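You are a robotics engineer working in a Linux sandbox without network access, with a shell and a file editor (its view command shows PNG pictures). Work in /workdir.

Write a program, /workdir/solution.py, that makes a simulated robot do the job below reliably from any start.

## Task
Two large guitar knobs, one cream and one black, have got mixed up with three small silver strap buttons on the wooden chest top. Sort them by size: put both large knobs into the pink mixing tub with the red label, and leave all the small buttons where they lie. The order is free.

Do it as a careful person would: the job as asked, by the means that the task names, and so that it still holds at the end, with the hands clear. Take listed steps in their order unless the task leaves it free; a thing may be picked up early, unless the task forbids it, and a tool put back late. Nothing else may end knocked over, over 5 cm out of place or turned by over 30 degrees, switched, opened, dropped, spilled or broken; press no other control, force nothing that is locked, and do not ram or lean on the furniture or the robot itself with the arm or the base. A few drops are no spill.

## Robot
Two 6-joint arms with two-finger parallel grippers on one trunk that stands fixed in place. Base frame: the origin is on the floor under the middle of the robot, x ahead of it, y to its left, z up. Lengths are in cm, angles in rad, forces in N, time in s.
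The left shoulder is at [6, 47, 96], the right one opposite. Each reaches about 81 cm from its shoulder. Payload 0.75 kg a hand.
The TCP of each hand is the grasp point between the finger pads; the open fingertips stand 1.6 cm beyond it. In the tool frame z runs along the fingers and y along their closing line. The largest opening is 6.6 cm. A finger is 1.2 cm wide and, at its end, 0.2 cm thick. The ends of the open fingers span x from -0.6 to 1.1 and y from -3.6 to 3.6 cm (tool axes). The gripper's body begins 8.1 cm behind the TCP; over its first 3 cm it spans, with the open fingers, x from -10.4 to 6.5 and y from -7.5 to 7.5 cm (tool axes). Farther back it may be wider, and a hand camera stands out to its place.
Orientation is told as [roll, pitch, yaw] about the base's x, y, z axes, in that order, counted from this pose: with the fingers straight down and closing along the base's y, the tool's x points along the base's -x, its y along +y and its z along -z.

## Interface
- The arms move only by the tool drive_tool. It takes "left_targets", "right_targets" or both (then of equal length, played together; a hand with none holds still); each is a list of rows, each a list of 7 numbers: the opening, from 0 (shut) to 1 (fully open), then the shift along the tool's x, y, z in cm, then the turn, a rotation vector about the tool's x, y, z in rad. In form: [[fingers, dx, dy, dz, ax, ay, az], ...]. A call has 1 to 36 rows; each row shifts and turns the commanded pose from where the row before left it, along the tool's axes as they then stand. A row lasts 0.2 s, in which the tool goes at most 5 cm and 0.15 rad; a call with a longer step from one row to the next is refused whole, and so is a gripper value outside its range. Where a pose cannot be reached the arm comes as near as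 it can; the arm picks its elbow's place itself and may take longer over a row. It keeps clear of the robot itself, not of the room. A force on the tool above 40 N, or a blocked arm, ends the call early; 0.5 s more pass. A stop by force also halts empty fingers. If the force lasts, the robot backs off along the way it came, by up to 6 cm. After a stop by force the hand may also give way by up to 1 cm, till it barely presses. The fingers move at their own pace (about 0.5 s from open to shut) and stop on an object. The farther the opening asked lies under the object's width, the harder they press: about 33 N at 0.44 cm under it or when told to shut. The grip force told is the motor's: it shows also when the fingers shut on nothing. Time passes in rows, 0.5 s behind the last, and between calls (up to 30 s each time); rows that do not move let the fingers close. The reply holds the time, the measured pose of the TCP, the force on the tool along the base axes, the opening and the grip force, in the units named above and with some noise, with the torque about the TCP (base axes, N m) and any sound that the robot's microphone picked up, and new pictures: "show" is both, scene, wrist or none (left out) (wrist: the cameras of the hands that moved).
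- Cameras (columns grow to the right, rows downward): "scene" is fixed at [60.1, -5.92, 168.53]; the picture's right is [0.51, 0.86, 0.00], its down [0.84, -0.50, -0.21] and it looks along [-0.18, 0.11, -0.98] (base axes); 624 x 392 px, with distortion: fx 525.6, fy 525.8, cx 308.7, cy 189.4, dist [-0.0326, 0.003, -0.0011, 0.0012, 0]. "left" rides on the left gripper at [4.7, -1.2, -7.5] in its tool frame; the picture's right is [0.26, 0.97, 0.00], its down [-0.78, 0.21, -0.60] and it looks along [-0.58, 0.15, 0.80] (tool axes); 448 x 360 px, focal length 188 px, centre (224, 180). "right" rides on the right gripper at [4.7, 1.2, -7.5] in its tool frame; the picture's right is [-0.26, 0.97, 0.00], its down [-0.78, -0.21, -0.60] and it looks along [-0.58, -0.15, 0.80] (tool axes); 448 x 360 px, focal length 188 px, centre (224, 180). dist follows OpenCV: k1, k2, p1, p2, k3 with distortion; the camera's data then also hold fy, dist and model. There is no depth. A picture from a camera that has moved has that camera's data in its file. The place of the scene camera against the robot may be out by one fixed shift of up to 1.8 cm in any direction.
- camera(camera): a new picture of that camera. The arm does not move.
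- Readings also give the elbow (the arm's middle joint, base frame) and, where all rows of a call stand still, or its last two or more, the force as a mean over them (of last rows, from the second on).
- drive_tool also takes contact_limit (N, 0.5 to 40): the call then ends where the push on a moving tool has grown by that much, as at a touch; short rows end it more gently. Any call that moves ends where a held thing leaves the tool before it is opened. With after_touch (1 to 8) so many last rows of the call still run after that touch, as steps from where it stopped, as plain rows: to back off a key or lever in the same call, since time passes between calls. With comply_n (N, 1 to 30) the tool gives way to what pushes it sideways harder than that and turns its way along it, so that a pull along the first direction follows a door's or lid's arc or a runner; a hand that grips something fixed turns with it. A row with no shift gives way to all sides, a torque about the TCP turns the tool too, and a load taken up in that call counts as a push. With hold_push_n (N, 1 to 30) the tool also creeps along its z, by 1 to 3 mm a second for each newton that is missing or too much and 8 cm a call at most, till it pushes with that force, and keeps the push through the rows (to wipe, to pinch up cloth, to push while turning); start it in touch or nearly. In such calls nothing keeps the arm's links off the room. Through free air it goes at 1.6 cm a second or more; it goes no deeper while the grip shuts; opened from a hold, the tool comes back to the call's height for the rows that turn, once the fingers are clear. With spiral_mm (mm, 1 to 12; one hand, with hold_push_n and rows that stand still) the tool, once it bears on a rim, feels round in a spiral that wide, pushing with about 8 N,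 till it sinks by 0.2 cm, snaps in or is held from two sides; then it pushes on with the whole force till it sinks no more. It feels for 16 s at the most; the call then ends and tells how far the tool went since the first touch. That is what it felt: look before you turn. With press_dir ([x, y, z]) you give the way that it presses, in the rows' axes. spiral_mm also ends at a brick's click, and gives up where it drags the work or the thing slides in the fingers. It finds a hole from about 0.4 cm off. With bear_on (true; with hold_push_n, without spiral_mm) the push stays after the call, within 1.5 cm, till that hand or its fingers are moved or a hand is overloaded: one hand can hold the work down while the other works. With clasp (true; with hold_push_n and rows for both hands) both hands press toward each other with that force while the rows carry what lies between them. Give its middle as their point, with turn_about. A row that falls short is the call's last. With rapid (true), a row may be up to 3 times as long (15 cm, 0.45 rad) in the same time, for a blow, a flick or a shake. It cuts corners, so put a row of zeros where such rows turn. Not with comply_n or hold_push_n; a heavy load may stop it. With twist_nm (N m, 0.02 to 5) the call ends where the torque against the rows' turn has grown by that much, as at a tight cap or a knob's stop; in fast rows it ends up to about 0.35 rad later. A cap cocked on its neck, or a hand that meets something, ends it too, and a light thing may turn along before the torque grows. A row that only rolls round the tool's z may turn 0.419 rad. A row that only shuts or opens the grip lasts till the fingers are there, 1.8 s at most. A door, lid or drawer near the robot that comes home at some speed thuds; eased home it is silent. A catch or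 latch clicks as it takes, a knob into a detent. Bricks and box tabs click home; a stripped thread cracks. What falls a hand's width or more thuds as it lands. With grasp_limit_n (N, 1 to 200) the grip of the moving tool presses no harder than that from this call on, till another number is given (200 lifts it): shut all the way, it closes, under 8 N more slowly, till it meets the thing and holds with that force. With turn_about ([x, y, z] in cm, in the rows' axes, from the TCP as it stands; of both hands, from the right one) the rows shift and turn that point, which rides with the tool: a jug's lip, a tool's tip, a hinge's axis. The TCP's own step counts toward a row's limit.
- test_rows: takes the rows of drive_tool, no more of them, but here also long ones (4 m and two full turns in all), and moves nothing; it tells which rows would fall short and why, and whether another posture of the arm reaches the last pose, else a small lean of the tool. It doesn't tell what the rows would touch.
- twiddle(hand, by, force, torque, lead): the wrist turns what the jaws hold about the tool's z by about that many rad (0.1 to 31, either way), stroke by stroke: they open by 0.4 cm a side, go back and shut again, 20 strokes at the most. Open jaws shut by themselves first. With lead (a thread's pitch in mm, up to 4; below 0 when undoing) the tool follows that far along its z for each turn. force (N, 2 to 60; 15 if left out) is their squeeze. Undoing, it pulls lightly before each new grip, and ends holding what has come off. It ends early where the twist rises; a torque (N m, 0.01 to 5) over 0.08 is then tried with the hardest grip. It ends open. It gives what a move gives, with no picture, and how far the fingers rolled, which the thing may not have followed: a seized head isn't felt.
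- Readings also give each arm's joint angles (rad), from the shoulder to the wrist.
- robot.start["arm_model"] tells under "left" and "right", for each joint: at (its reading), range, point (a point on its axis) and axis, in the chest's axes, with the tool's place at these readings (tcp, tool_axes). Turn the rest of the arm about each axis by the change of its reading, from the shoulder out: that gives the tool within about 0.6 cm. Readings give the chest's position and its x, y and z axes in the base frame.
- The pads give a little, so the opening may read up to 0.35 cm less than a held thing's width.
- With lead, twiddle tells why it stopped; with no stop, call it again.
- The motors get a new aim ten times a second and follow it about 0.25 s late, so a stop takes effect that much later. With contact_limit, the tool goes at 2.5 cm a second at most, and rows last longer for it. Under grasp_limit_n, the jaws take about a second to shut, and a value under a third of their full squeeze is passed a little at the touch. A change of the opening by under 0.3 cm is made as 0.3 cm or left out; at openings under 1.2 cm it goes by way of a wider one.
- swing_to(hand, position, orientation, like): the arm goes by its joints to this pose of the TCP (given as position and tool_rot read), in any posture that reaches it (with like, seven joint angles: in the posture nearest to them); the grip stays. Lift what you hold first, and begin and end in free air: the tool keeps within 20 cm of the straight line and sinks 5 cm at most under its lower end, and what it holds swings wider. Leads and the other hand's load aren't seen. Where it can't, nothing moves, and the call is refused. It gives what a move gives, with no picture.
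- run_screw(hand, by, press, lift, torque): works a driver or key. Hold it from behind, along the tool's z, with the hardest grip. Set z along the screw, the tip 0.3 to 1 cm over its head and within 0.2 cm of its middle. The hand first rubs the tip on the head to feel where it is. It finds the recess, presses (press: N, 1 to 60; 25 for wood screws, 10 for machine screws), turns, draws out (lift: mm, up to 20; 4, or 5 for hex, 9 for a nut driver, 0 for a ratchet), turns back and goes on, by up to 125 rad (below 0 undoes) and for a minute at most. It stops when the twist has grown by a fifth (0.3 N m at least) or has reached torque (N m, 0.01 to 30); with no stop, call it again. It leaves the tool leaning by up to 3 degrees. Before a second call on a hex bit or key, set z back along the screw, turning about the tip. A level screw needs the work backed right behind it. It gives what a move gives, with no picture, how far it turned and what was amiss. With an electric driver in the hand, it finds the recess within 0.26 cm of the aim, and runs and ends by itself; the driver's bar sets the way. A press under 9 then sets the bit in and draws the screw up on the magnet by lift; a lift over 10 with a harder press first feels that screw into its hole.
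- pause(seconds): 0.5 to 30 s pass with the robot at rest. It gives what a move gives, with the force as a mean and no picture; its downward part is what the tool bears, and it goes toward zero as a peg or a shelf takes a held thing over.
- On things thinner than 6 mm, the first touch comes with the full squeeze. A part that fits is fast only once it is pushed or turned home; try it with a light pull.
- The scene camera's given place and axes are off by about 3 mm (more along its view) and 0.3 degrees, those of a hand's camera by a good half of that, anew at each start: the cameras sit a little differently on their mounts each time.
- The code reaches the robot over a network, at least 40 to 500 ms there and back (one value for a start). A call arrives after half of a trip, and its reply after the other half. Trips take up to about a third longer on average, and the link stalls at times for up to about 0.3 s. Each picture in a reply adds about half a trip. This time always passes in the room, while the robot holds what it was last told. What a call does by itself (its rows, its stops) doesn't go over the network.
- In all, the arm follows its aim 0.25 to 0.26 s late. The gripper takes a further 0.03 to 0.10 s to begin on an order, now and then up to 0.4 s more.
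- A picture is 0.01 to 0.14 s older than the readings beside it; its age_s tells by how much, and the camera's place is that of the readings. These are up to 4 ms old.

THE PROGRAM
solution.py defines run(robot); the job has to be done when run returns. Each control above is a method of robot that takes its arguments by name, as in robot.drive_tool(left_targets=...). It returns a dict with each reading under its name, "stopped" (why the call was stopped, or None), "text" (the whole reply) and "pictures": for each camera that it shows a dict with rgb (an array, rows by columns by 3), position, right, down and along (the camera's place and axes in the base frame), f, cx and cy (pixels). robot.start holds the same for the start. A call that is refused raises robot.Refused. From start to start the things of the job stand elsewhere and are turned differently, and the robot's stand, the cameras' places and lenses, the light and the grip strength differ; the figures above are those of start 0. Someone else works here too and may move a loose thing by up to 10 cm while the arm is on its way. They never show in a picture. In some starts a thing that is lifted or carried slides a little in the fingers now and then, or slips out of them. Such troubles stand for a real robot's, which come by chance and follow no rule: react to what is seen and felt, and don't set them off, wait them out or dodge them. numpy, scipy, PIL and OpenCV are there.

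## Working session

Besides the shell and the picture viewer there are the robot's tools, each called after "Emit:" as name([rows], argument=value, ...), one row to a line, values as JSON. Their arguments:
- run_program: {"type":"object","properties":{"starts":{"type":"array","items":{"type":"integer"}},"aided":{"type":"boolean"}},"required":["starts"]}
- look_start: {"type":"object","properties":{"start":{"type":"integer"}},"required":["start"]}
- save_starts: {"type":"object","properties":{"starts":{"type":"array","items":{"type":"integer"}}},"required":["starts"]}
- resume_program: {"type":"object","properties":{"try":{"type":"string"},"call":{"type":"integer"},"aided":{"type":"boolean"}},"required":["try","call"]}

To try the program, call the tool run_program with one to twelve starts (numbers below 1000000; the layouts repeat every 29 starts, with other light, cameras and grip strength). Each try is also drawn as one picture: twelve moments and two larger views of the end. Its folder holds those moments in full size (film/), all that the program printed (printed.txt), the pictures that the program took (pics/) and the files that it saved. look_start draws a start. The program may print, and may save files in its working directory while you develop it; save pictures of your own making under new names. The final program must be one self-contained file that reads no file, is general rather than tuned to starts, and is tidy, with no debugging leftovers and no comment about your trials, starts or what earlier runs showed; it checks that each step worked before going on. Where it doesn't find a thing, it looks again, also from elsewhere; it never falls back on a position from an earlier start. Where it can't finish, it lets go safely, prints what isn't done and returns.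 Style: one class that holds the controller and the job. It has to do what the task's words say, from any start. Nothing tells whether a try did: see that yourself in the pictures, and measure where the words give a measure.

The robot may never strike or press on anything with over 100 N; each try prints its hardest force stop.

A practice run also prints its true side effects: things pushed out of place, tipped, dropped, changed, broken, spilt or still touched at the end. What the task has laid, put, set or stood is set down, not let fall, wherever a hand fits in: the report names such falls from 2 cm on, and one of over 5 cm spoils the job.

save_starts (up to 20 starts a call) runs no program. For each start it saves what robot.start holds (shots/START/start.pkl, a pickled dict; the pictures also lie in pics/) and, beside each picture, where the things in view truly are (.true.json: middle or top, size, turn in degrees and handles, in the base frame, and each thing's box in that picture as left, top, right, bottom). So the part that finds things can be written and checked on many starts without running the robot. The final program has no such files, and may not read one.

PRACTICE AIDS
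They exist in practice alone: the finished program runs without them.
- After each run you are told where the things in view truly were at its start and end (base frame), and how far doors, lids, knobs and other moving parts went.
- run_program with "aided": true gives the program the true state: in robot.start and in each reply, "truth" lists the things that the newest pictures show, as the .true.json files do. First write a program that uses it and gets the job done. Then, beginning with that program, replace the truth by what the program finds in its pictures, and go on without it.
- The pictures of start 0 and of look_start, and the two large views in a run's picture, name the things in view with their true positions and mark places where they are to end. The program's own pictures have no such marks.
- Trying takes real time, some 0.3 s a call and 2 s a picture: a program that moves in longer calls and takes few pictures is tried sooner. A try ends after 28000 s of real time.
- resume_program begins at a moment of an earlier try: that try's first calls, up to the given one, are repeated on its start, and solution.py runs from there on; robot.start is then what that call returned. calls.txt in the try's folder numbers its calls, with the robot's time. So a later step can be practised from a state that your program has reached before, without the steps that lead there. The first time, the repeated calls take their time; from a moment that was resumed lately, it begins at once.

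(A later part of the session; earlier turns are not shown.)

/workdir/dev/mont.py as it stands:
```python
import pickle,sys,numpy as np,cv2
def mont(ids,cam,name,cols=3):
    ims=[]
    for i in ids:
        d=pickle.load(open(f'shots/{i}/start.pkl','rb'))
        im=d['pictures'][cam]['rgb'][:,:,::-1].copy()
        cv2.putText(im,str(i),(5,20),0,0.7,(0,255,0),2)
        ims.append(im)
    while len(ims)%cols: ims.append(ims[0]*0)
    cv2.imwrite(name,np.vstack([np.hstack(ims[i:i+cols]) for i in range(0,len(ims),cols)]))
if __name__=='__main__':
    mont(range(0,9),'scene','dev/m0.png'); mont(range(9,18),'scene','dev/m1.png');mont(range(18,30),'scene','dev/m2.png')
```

View /workdir/dev/m0.png

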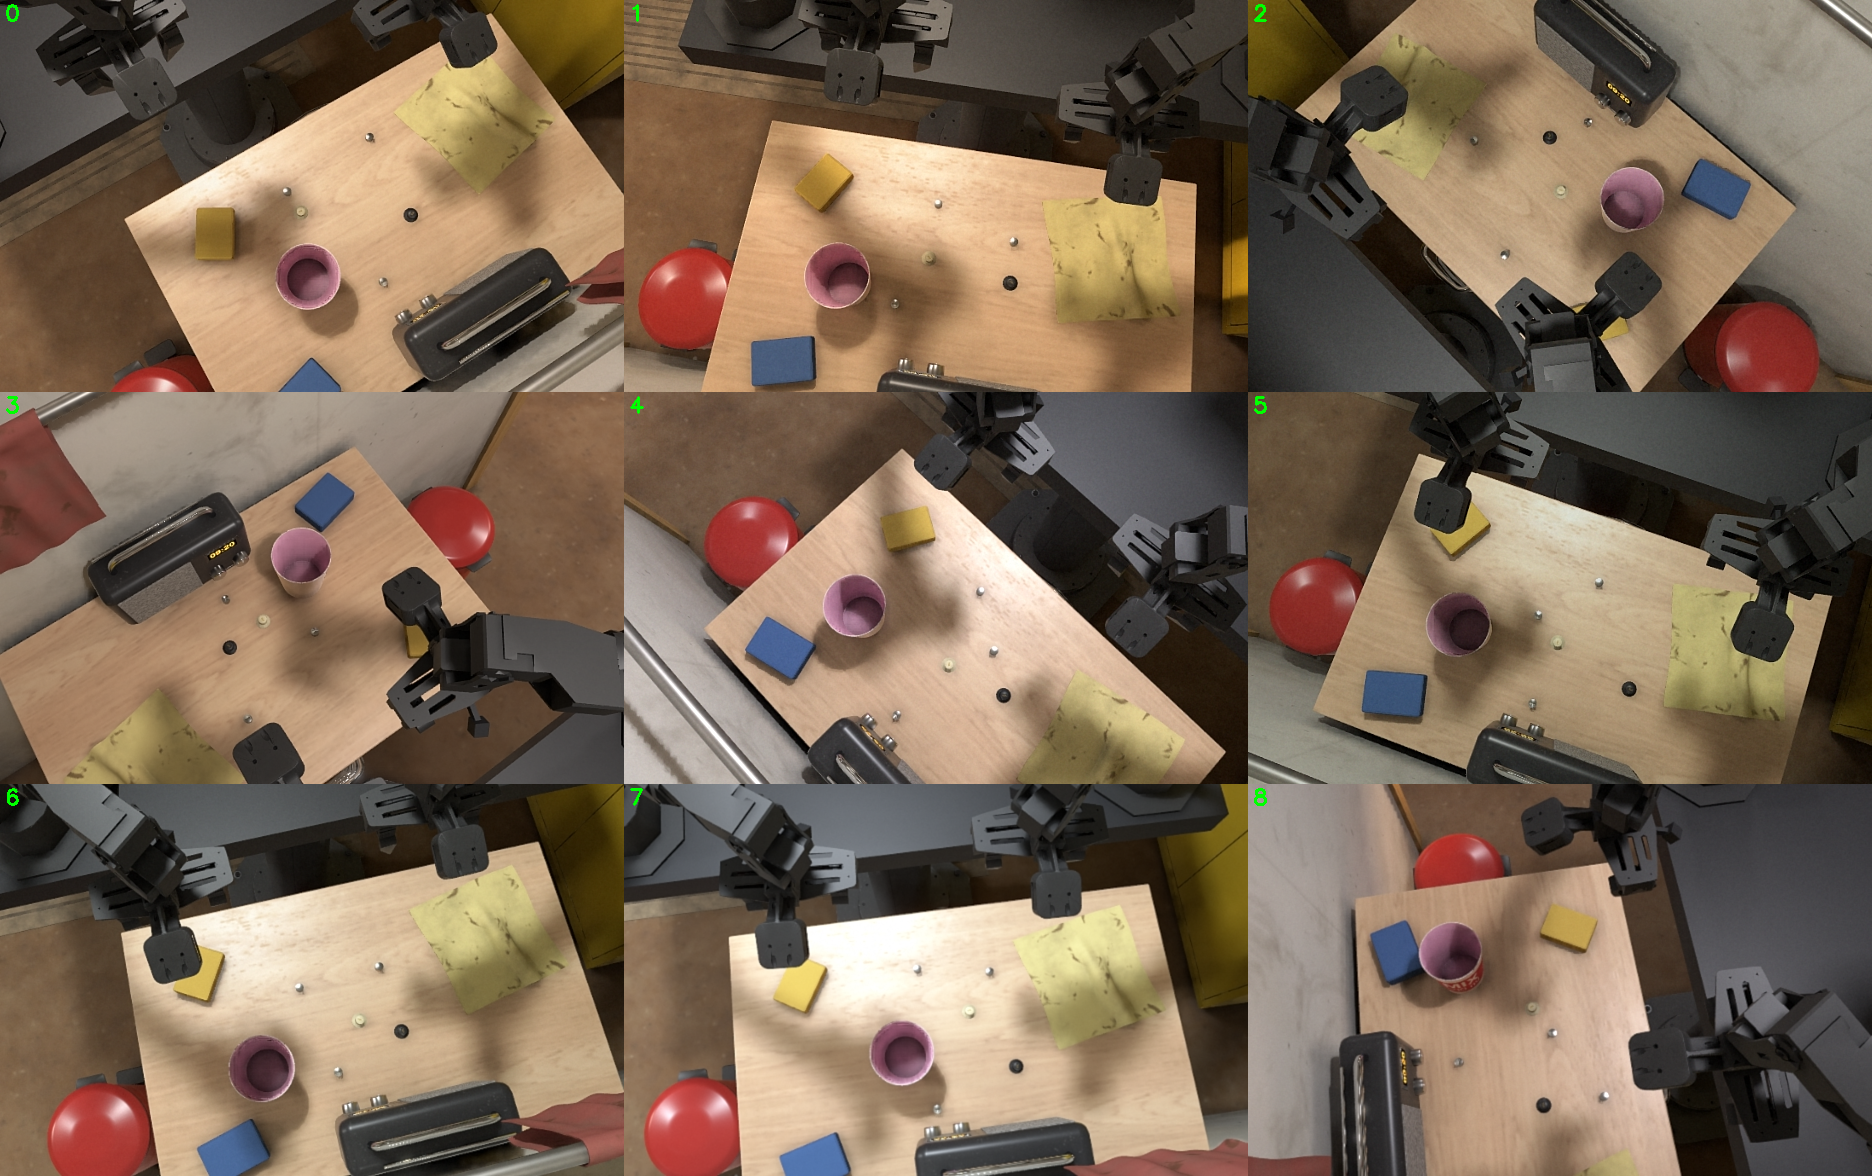

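View /workdir/dev/m1.png

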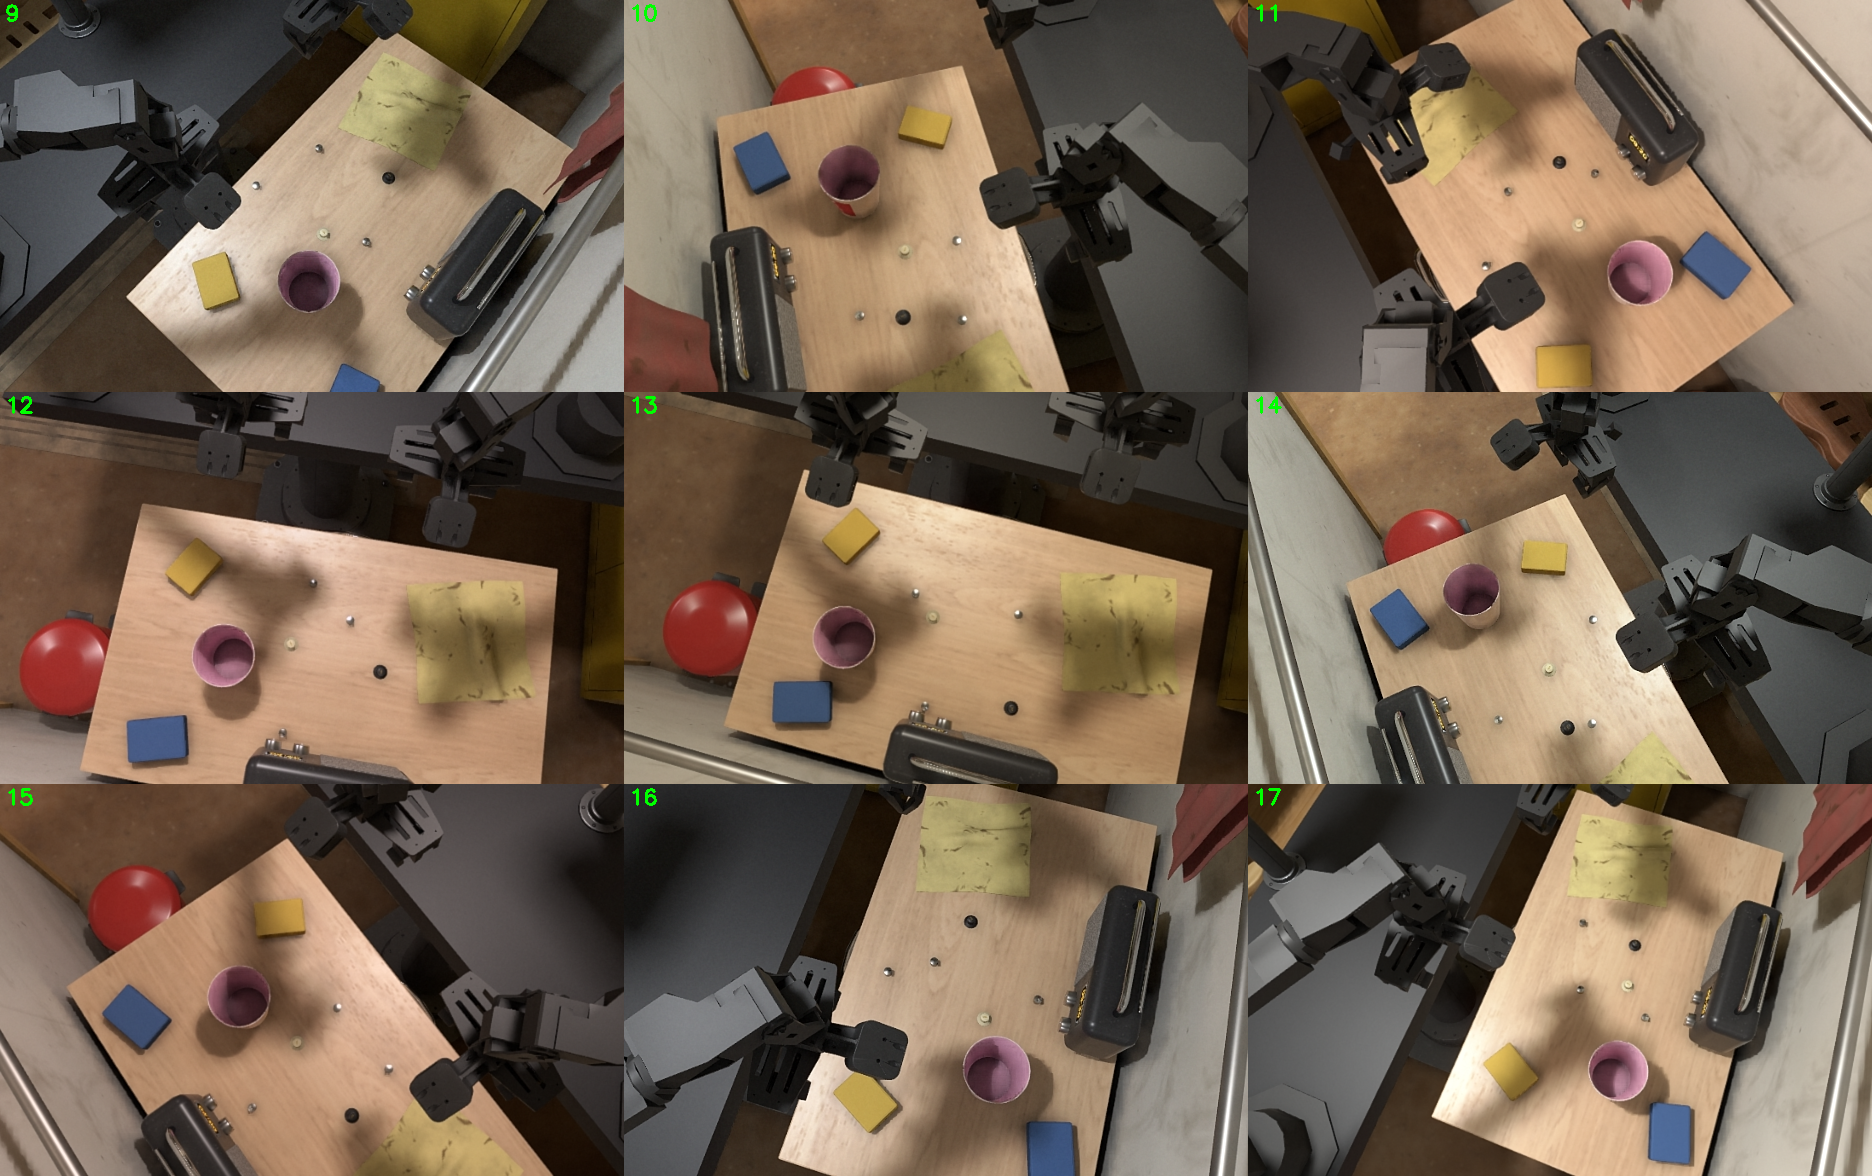

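View /workdir/dev/m2.png

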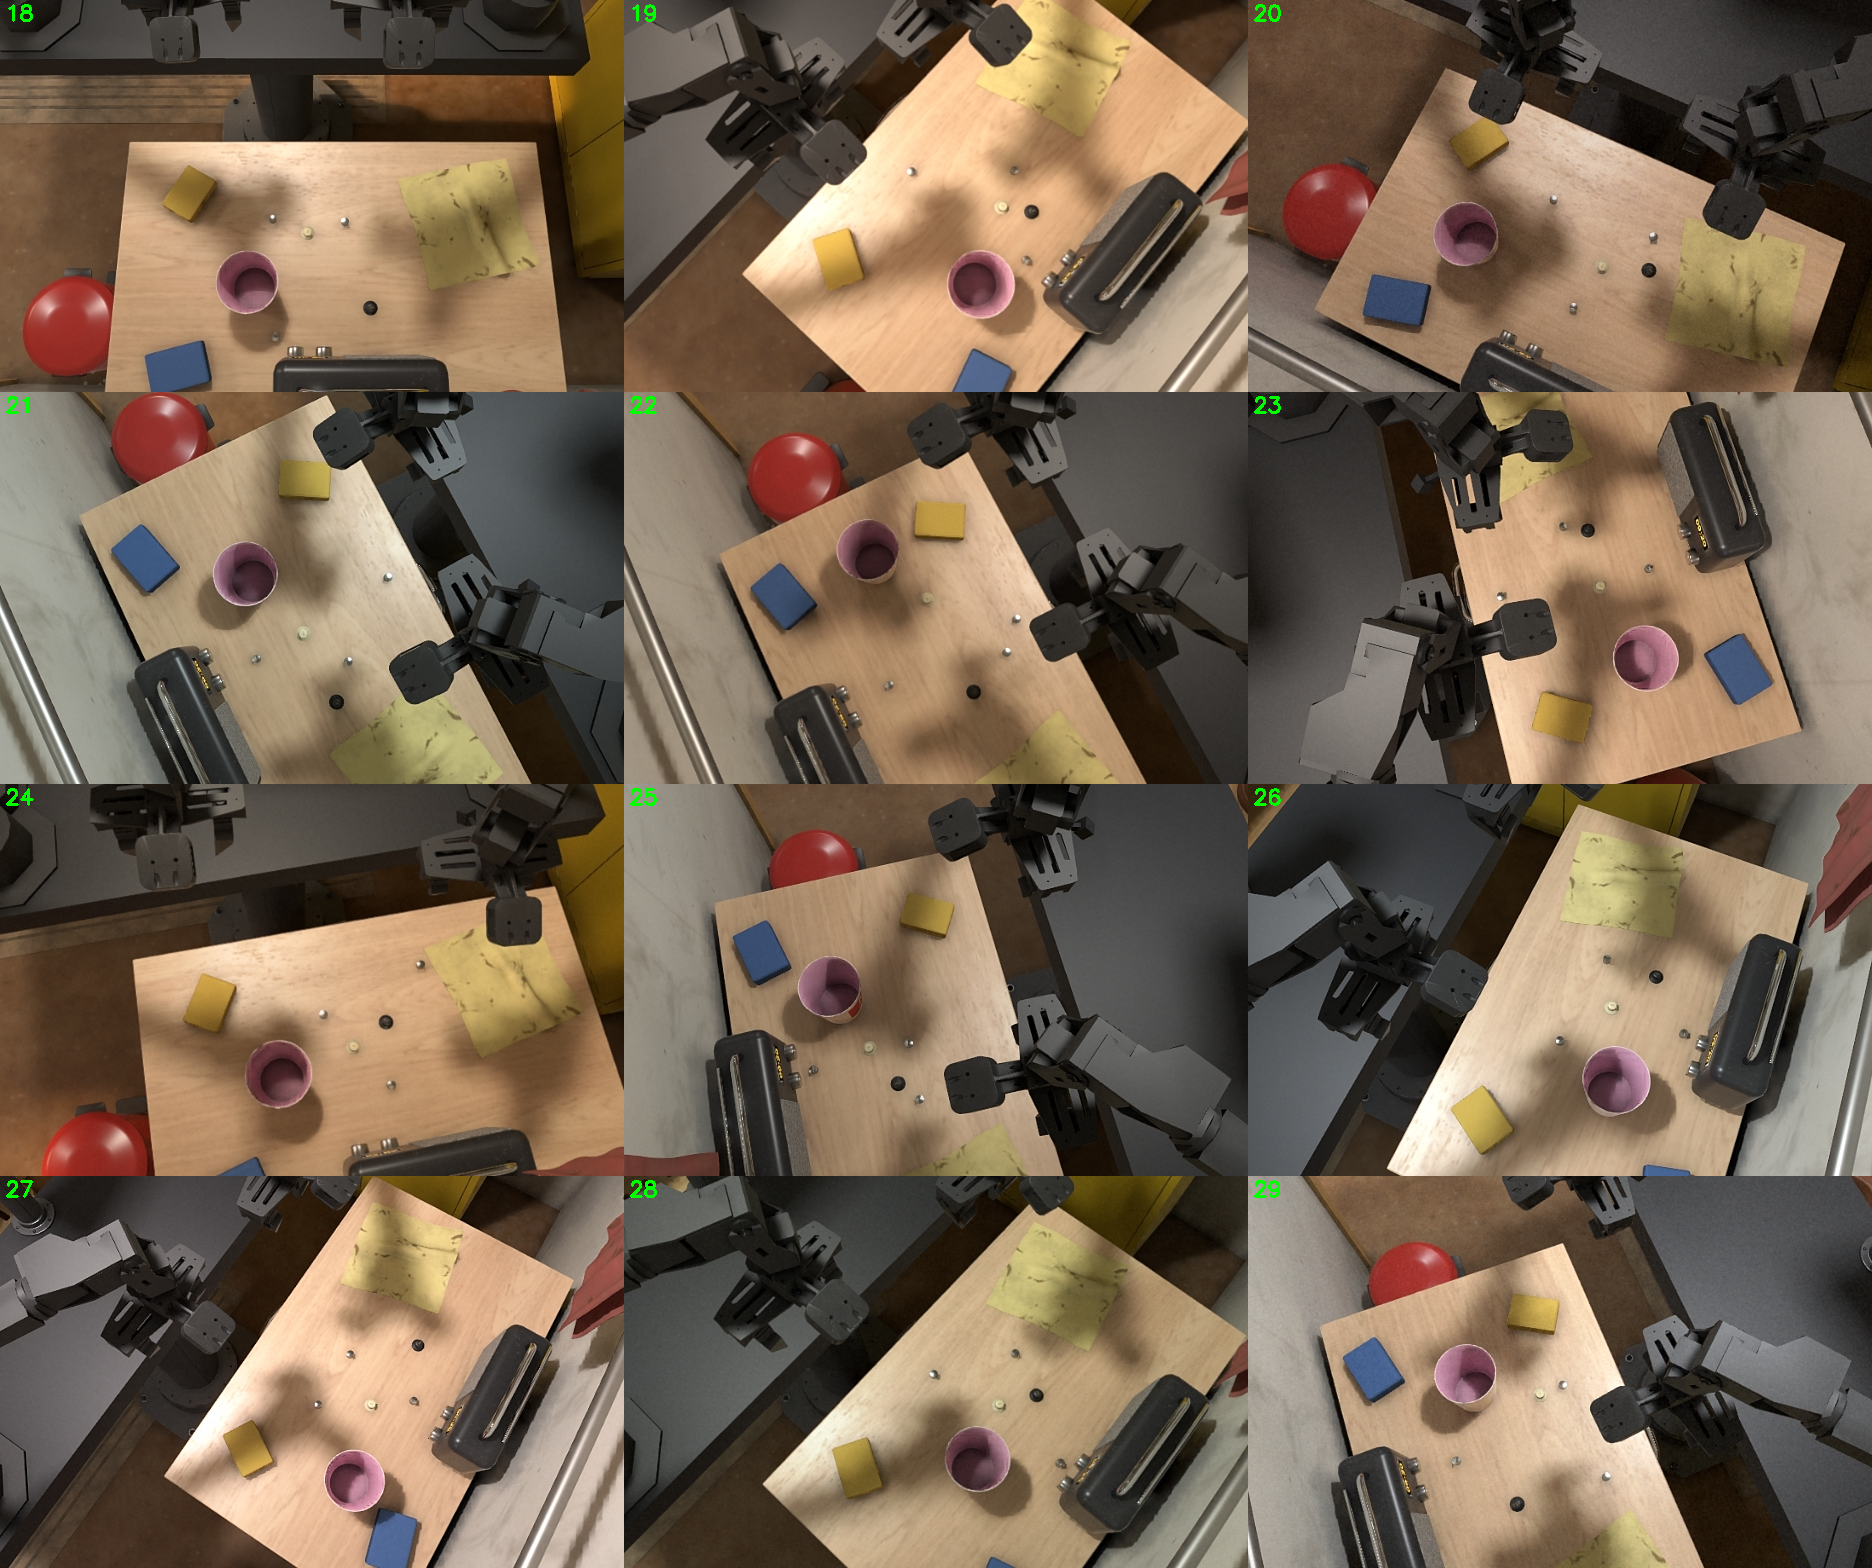

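```bash
cd /workdir; cat > dev/tab.py <<'E'
import pickle,json,numpy as np
for i in range(40):
    T={}
    btn=[]
    for c in ['scene','left','right']:
        for t in json.load(open(f'shots/{i}/pics/000_{c}.true.json'))['things']:
            if 'strap' in t['name']:
                if t['centre'] not in btn: btn.append(t['centre'])
            else: T[t['name']]=t
    d=pickle.load(open(f'shots/{i}/start.pkl','rb'))
    tub=np.array(T['stained mixing tub']['centre']); c=np.array(T['cream volume knob']['centre']); b=np.array(T['black volume knob']['centre'])
    B=np.array(btn)
    print(i,'tub',tub,T['stained mixing tub']['size'],'cream',c,'black',b,'d_tub %.1f %.1f'%(np.hypot(*(c-tub)[:2]),np.hypot(*(b-tub)[:2])),'dbtn %.1f %.1f'%(np.hypot(*(B-c)[:,:2].T).min(),np.hypot(*(B-b)[:,:2].T).min()),'dk %.1f'%np.hypot(*(b-c)[:2]),'radio',T.get('shop radio volume knob',{}).get('centre'),'L',d['left_position'],'R',d['right_position'], 'cam',d['pictures']['scene']['position'],d['pictures']['scene']['f'], d['chest position'])
print(T.keys())
E
python3 dev/tab.py
```

```text
0 tub [57.  -5.  80.8] [10.0, 9.8, 11.5] cream [46.2 -0.1 75.7] black [56.6 16.5 75.7] d_tub 11.9 21.5 dbtn 4.4 12.9 dk 19.6 radio [70.1, 9.8, 80.6] L [36.47, 20.47, 105.13] R [27.09, -10.35, 110.4] cam [ 60.1   -5.92 168.53] 525.6 [-0.0, 0.01, 96.0]
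1 tub [ 53.8 -22.2  80.8] [10.0, 9.8, 11.5] cream [47.3 -9.2 75.7] black [49.3  5.3 75.7] d_tub 14.5 27.9 dbtn 9.7 7.1 dk 14.6 radio [65.1, -5.2, 80.6] L [33.66, 11.02, 105.07] R [31.1, -16.97, 112.08] cam [ 60.62  -5.55 167.31] 525.6 [-0.0, 0.02, 95.99]
2 tub [ 54.2 -10.7  80.8] [10.0, 9.8, 11.5] cream [49.2 -0.2 75.7] black [55.2  8.2 75.7] d_tub 11.6 18.9 dbtn 13.7 7.4 dk 10.3 radio None L [26.82, 11.15, 110.67] R [31.26, -16.69, 105.22] cam [ 33.31 -14.02 167.61] 525.6 [0.0, 0.01, 96.01]
3 tub [ 62.7 -12.9  80.8] [10.0, 9.8, 11.5] cream [59.8 -2.5 75.7] black [59.   5.  75.7] d_tub 10.8 18.3 dbtn 7.9 8.9 dk 7.5 radio None L [27.92, 7.9, 108.51] R [33.01, -12.83, 105.14] cam [ 33.26   5.29 167.77] 525.6 [-0.0, 0.01, 96.01]
4 tub [ 58.9 -14.2  80.8] [10.0, 9.8, 11.5] cream [54.2  2.7 75.7] black [51.2 13.1 75.7] d_tub 17.5 28.4 dbtn 8.3 7.8 dk 10.8 radio None L [32.49, 14.18, 105.05] R [33.27, -12.06, 105.1] cam [ 60.36   5.91 169.03] 525.6 [-0.01, 0.0, 96.01]
5 tub [ 53.5 -12.   80.8] [10.0, 9.8, 11.5] cream [50.5  3.3 75.7] black [53.9 17.6 75.7] d_tub 15.6 29.6 dbtn 5.8 16.8 dk 14.7 radio [65.1, 4.8, 80.6] L [35.48, 22.2, 105.18] R [33.73, -10.88, 105.02] cam [ 55.12   3.87 168.52] 525.6 [-0.02, 0.01, 96.02]
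6 tub [ 56.2 -16.9  80.8] [10.0, 9.8, 11.5] cream [51.4  0.5 75.7] black [54.9  7.2 75.7] d_tub 18.0 24.1 dbtn 9.7 11.9 dk 7.6 radio [65.1, -0.2, 80.6] L [33.79, 10.73, 105.08] R [36.28, -20.84, 105.19] cam [ 59.76  -9.65 166.68] 525.6 [0.01, 0.0, 96.01]
7 tub [52.3 -3.  80.8] [10.0, 9.8, 11.5] cream [45.8  9.3 75.7] black [56.5 16.1 75.7] d_tub 13.9 19.6 dbtn 8.1 15.7 dk 12.7 radio [65.1, 4.8, 80.6] L [31.43, 16.36, 105.2] R [33.38, -11.91, 105.1] cam [ 58.09   1.11 168.99] 525.6 [-0.0, 0.0, 95.99]
8 tub [ 57.2 -14.8  80.8] [10.0, 9.8, 11.5] cream [45.7 -6.4 75.7] black [46.2 10.3 75.7] d_tub 14.2 27.4 dbtn 5.7 10.1 dk 16.7 radio None L [26.59, 11.68, 109.99] R [32.01, -15.22, 105.11] cam [ 45.97  17.33 166.19] 525.6 [-0.01, 0.01, 95.98]
9 tub [ 51.  -10.4  80.8] [10.0, 9.8, 11.5] cream [46.1 -0.3 75.7] black [48.6 17.  75.7] d_tub 11.2 27.5 dbtn 8.2 14.2 dk 17.5 radio [65.1, 4.8, 80.6] L [31.77, 15.63, 105.15] R [32.33, -14.53, 105.21] cam [ 59.58 -20.09 163.52] 476.2 [-0.0, -0.01, 96.02]
10 tub [ 52.2 -14.3  80.8] [10.0, 9.8, 11.5] cream [46.1 -2.5 75.7] black [49.   8.4 75.7] d_tub 13.3 22.9 dbtn 9.1 7.2 dk 11.3 radio None L [27.96, 7.94, 105.06] R [30.26, -18.39, 112.09] cam [ 47.56  22.67 164.37] 525.6 [-0.0, 0.0, 95.98]
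11 tub [ 54.1 -14.6  80.8] [10.0, 9.8, 11.5] cream [52.3 -1.1 75.7] black [55.8 10.9 75.7] d_tub 13.6 25.6 dbtn 10.1 6.9 dk 12.5 radio [65.1, 4.8, 80.6] L [32.91, 13.13, 105.16] R [26.61, -11.54, 107.83] cam [ 35.43 -19.1  167.47] 525.6 [0.01, -0.0, 96.01]
12 tub [57.3 -9.8 80.8] [10.0, 9.8, 11.5] cream [53.   0.  75.7] black [55.3 16.6 75.7] d_tub 10.7 26.5 dbtn 11.5 10.6 dk 16.8 radio None L [31.22, 16.75, 105.16] R [27.73, -8.41, 105.11] cam [ 59.61   3.89 169.81] 516.5 [-0.02, -0.01, 95.99]
13 tub [ 55.6 -14.3  80.8] [10.0, 9.8, 11.5] cream [47.7 -1.6 75.7] black [60.  15.9 75.7] d_tub 15.0 30.5 dbtn 5.3 15.3 dk 21.4 radio None L [25.88, 13.17, 110.45] R [32.24, -14.58, 105.18] cam [ 57.32   1.99 171.54] 525.6 [0.01, -0.01, 96.0]
14 tub [ 53.1 -10.4  80.8] [10.0, 9.8, 11.5] cream [45.8  6.1 75.7] black [47.3 17.1 75.7] d_tub 18.0 28.1 dbtn 12.6 4.4 dk 11.1 radio [65.1, 9.8, 80.6] L [30.73, 17.68, 107.39] R [32.92, -13.03, 105.11] cam [ 52.77  24.37 165.69] 481.7 [-0.0, -0.01, 95.98]
15 tub [ 51.3 -10.2  80.8] [10.0, 9.8, 11.5] cream [47.8  0.3 75.7] black [47.5 15.9 75.7] d_tub 11.1 26.4 dbtn 9.4 10.2 dk 15.6 radio [65.1, 4.8, 80.6] L [31.73, 15.8, 105.1] R [26.79, -11.21, 109.71] cam [ 51.55   8.91 168.72] 525.6 [0.0, 0.01, 95.99]
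16 tub [55.7 -5.9 80.8] [10.0, 9.8, 11.5] cream [52.4  3.9 75.7] black [45.4 21.1 75.7] d_tub 10.3 28.9 dbtn 10.0 10.6 dk 18.6 radio [65.1, 9.8, 80.6] L [35.08, 22.81, 107.84] R [33.14, -12.49, 105.09] cam [ 48.98 -20.04 165.58] 525.6 [0.01, -0.01, 96.0]
17 tub [ 55.1 -14.2  80.8] [10.0, 9.8, 11.5] cream [52.4  4.3 75.7] black [51.1 13.3 75.7] d_tub 18.7 27.8 dbtn 7.4 11.9 dk 9.1 radio [65.1, 4.8, 80.6] L [31.61, 16.04, 105.18] R [26.62, -11.54, 107.45] cam [ 48.5  -26.36 164.57] 461.2 [0.01, -0.01, 96.01]
18 tub [59.3 -2.5 80.8] [10.0, 9.8, 11.5] cream [49.2  7.1 75.7] black [62.8 18.3 75.7] d_tub 13.9 21.1 dbtn 7.0 16.2 dk 17.6 radio None L [30.96, 17.24, 112.24] R [28.1, -7.24, 107.5] cam [ 67.09   6.36 169.18] 510.1 [-0.01, 0.0, 95.99]
19 tub [56.9 -3.  80.8] [10.0, 9.8, 11.5] cream [51.9 10.1 75.7] black [56.3 12.9 75.7] d_tub 14.0 15.9 dbtn 6.8 7.7 dk 5.2 radio [65.1, 9.8, 80.6] L [31.97, 15.36, 105.17] R [28.55, -5.26, 107.3] cam [ 52.13  -7.71 166.51] 525.6 [-0.01, -0.0, 96.0]
20 tub [ 53.4 -17.4  80.8] [10.0, 9.8, 11.5] cream [48.   4.3 75.7] black [45.1 12.  75.7] d_tub 22.4 30.5 dbtn 8.6 5.8 dk 8.2 radio [65.1, -0.2, 80.6] L [33.31, 12.06, 105.09] R [32.18, -14.7, 105.17] cam [ 57.54   1.16 168.22] 525.6 [-0.0, 0.01, 95.98]
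21 tub [53.1 -3.3 80.8] [10.0, 9.8, 11.5] cream [49.3  8.9 75.7] black [49.5 21.9 75.7] d_tub 12.8 25.5 dbtn 9.0 7.2 dk 13.0 radio [65.1, 9.8, 80.6] L [31.31, 16.62, 105.14] R [28.23, -6.59, 105.09] cam [ 48.82   8.49 167.99] 525.6 [-0.0, -0.0, 96.01]
22 tub [ 50.9 -18.5  80.8] [10.0, 9.8, 11.5] cream [45.5 -8.3 75.7] black [45.5  9.9 75.7] d_tub 11.5 28.9 dbtn 16.3 9.0 dk 18.2 radio [65.1, 4.8, 80.6] L [28.44, 5.66, 105.06] R [31.28, -16.65, 110.56] cam [ 49.53   1.75 169.56] 525.6 [-0.0, 0.01, 95.99]
23 tub [ 51.6 -14.2  80.8] [10.0, 9.8, 11.5] cream [49.3  0.  75.7] black [50.  10.6 75.7] d_tub 14.4 24.9 dbtn 9.2 4.5 dk 10.6 radio [65.1, 4.8, 80.6] L [33.78, 10.75, 105.05] R [27.27, -9.85, 108.73] cam [ 38.13 -14.29 167.9 ] 525.6 [-0.0, 0.0, 96.0]
24 tub [52.  -5.  80.8] [10.0, 9.8, 11.5] cream [48.8  8.  75.7] black [45.6 14.5 75.7] d_tub 13.4 20.5 dbtn 7.5 10.8 dk 7.2 radio [65.1, 9.8, 80.6] L [35.34, 22.36, 105.17] R [26.92, -10.65, 111.02] cam [ 59.07  -1.56 166.04] 525.6 [0.02, -0.01, 96.0]
25 tub [56.  -7.7 80.8] [10.0, 9.8, 11.5] cream [52.7  1.6 75.7] black [49.2  8.7 75.7] d_tub 9.9 17.8 dbtn 7.0 4.6 dk 7.9 radio [65.1, 4.8, 80.6] L [32.0, 15.25, 105.14] R [27.36, -9.63, 110.38] cam [ 46.88  17.95 167.91] 525.6 [0.0, -0.02, 96.0]
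26 tub [54.3 -2.6 80.8] [10.0, 9.8, 11.5] cream [49.2 11.7 75.7] black [54.5 20.5 75.7] d_tub 15.2 23.1 dbtn 9.2 9.5 dk 10.3 radio None L [30.74, 17.6, 111.29] R [27.77, -8.32, 108.03] cam [ 52.04 -21.47 163.9 ] 525.2 [0.01, -0.02, 95.99]
27 tub [ 61.5 -10.2  80.8] [10.0, 9.8, 11.5] cream [57.5  4.9 75.7] black [59.4 20.8 75.7] d_tub 15.6 31.1 dbtn 8.3 11.8 dk 16.0 radio None L [31.18, 16.93, 105.17] R [28.14, -6.88, 105.06] cam [ 58.34 -17.41 167.14] 471.3 [-0.0, -0.0, 96.01]
28 tub [52.  -7.  80.8] [10.0, 9.8, 11.5] cream [48.4  4.9 75.7] black [52.4 10.9 75.7] d_tub 12.4 17.9 dbtn 10.5 8.7 dk 7.2 radio [65.1, 4.8, 80.6] L [31.01, 17.14, 105.1] R [26.24, -12.31, 109.05] cam [ 55.93 -20.34 165.65] 510.5 [-0.01, -0.01, 96.0]
29 tub [57.  -5.  80.8] [10.0, 9.8, 11.5] cream [46.2 -0.1 75.7] black [56.6 16.5 75.7] d_tub 11.9 21.5 dbtn 4.4 12.9 dk 19.6 radio None L [32.68, 13.65, 105.11] R [32.42, -14.22, 105.14] cam [ 52.3   22.05 168.14] 525.6 [0.01, 0.01, 95.99]
30 tub [ 53.8 -22.2  80.8] [10.0, 9.8, 11.5] cream [47.3 -9.2 75.7] black [49.3  5.3 75.7] d_tub 14.5 27.9 dbtn 9.7 7.1 dk 14.6 radio [65.1, -5.2, 80.6] L [28.7, 4.18, 105.05] R [34.34, -23.92, 108.62] cam [ 47.86 -25.74 167.18] 525.6 [-0.0, -0.0, 95.98]
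31 tub [ 54.2 -10.7  80.8] [10.0, 9.8, 11.5] cream [49.2 -0.2 75.7] black [55.2  8.2 75.7] d_tub 11.6 18.9 dbtn 13.7 7.4 dk 10.3 radio None L [27.42, 9.58, 109.32] R [26.58, -11.62, 110.31] cam [ 48.23  18.9  167.29] 525.6 [0.02, 0.01, 96.02]
32 tub [ 62.7 -12.9  80.8] [10.0, 9.8, 11.5] cream [59.8 -2.5 75.7] black [59.   5.  75.7] d_tub 10.8 18.3 dbtn 7.9 8.9 dk 7.5 radio None L [26.31, 12.31, 108.88] R [26.7, -11.39, 110.53] cam [ 46.22 -20.92 168.25] 525.6 [0.01, -0.01, 96.01]
33 tub [ 58.9 -14.2  80.8] [10.0, 9.8, 11.5] cream [54.2  2.7 75.7] black [51.2 13.1 75.7] d_tub 17.5 28.4 dbtn 8.3 7.8 dk 10.8 radio None L [32.86, 13.35, 105.06] R [32.72, -13.5, 105.16] cam [ 43.01  -8.01 170.57] 525.6 [-0.0, -0.01, 96.0]
34 tub [ 53.5 -12.   80.8] [10.0, 9.8, 11.5] cream [50.5  3.3 75.7] black [53.9 17.6 75.7] d_tub 15.6 29.6 dbtn 5.8 16.8 dk 14.7 radio None L [30.46, 18.14, 109.18] R [26.17, -12.53, 108.09] cam [ 27.29  -5.78 168.22] 525.6 [0.01, -0.01, 96.0]
35 tub [ 56.2 -16.9  80.8] [10.0, 9.8, 11.5] cream [51.4  0.5 75.7] black [54.9  7.2 75.7] d_tub 18.0 24.1 dbtn 9.7 11.9 dk 7.6 radio [65.1, -0.2, 80.6] L [33.17, 12.52, 105.13] R [31.34, -16.5, 105.16] cam [ 62.66  10.48 163.92] 506.3 [-0.01, 0.0, 95.99]
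36 tub [52.3 -3.  80.8] [10.0, 9.8, 11.5] cream [45.8  9.3 75.7] black [56.5 16.1 75.7] d_tub 13.9 19.6 dbtn 8.1 15.7 dk 12.7 radio [65.1, 4.8, 80.6] L [25.85, 13.18, 111.3] R [33.54, -11.37, 105.06] cam [ 44.98 -12.17 169.13] 525.6 [-0.01, 0.0, 96.0]
37 tub [ 57.2 -14.8  80.8] [10.0, 9.8, 11.5] cream [45.7 -6.4 75.7] black [46.2 10.3 75.7] d_tub 14.2 27.4 dbtn 5.7 10.1 dk 16.7 radio [65.1, 4.8, 80.6] L [28.13, 7.17, 108.19] R [32.52, -14.02, 105.09] cam [ 60.63  13.51 164.79] 525.6 [0.0, 0.01, 96.0]
38 tub [ 51.  -10.4  80.8] [10.0, 9.8, 11.5] cream [46.1 -0.3 75.7] black [48.6 17.  75.7] d_tub 11.2 27.5 dbtn 8.2 14.2 dk 17.5 radio [65.1, 4.8, 80.6] L [31.6, 16.04, 105.18] R [27.79, -8.23, 105.12] cam [ 44.62   2.01 169.33] 525.6 [-0.01, -0.02, 96.0]
39 tub [ 52.2 -14.3  80.8] [10.0, 9.8, 11.5] cream [46.1 -2.5 75.7] black [49.   8.4 75.7] d_tub 13.3 22.9 dbtn 9.1 7.2 dk 11.3 radio [65.1, -0.2, 80.6] L [27.7, 8.8, 110.48] R [31.67, -15.86, 105.17] cam [ 52.23  14.02 166.49] 525.5 [-0.0, -0.01, 95.99]
dict_keys(['cream volume knob', 'stained mixing tub', 'black volume knob', 'yellow sanding sponge', 'tack cloth', 'shop radio tuning knob', 'red wiping rag', 'shop radio volume knob'])
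```

```bash
cd /workdir; python3 -c "
import sys; sys.path.insert(0,'dev')
from mont import *
mont(range(0,12),'left','dev/ml.png',4); mont(range(0,12),'right','dev/mr.png',4)"
```

```text
(no output)
```

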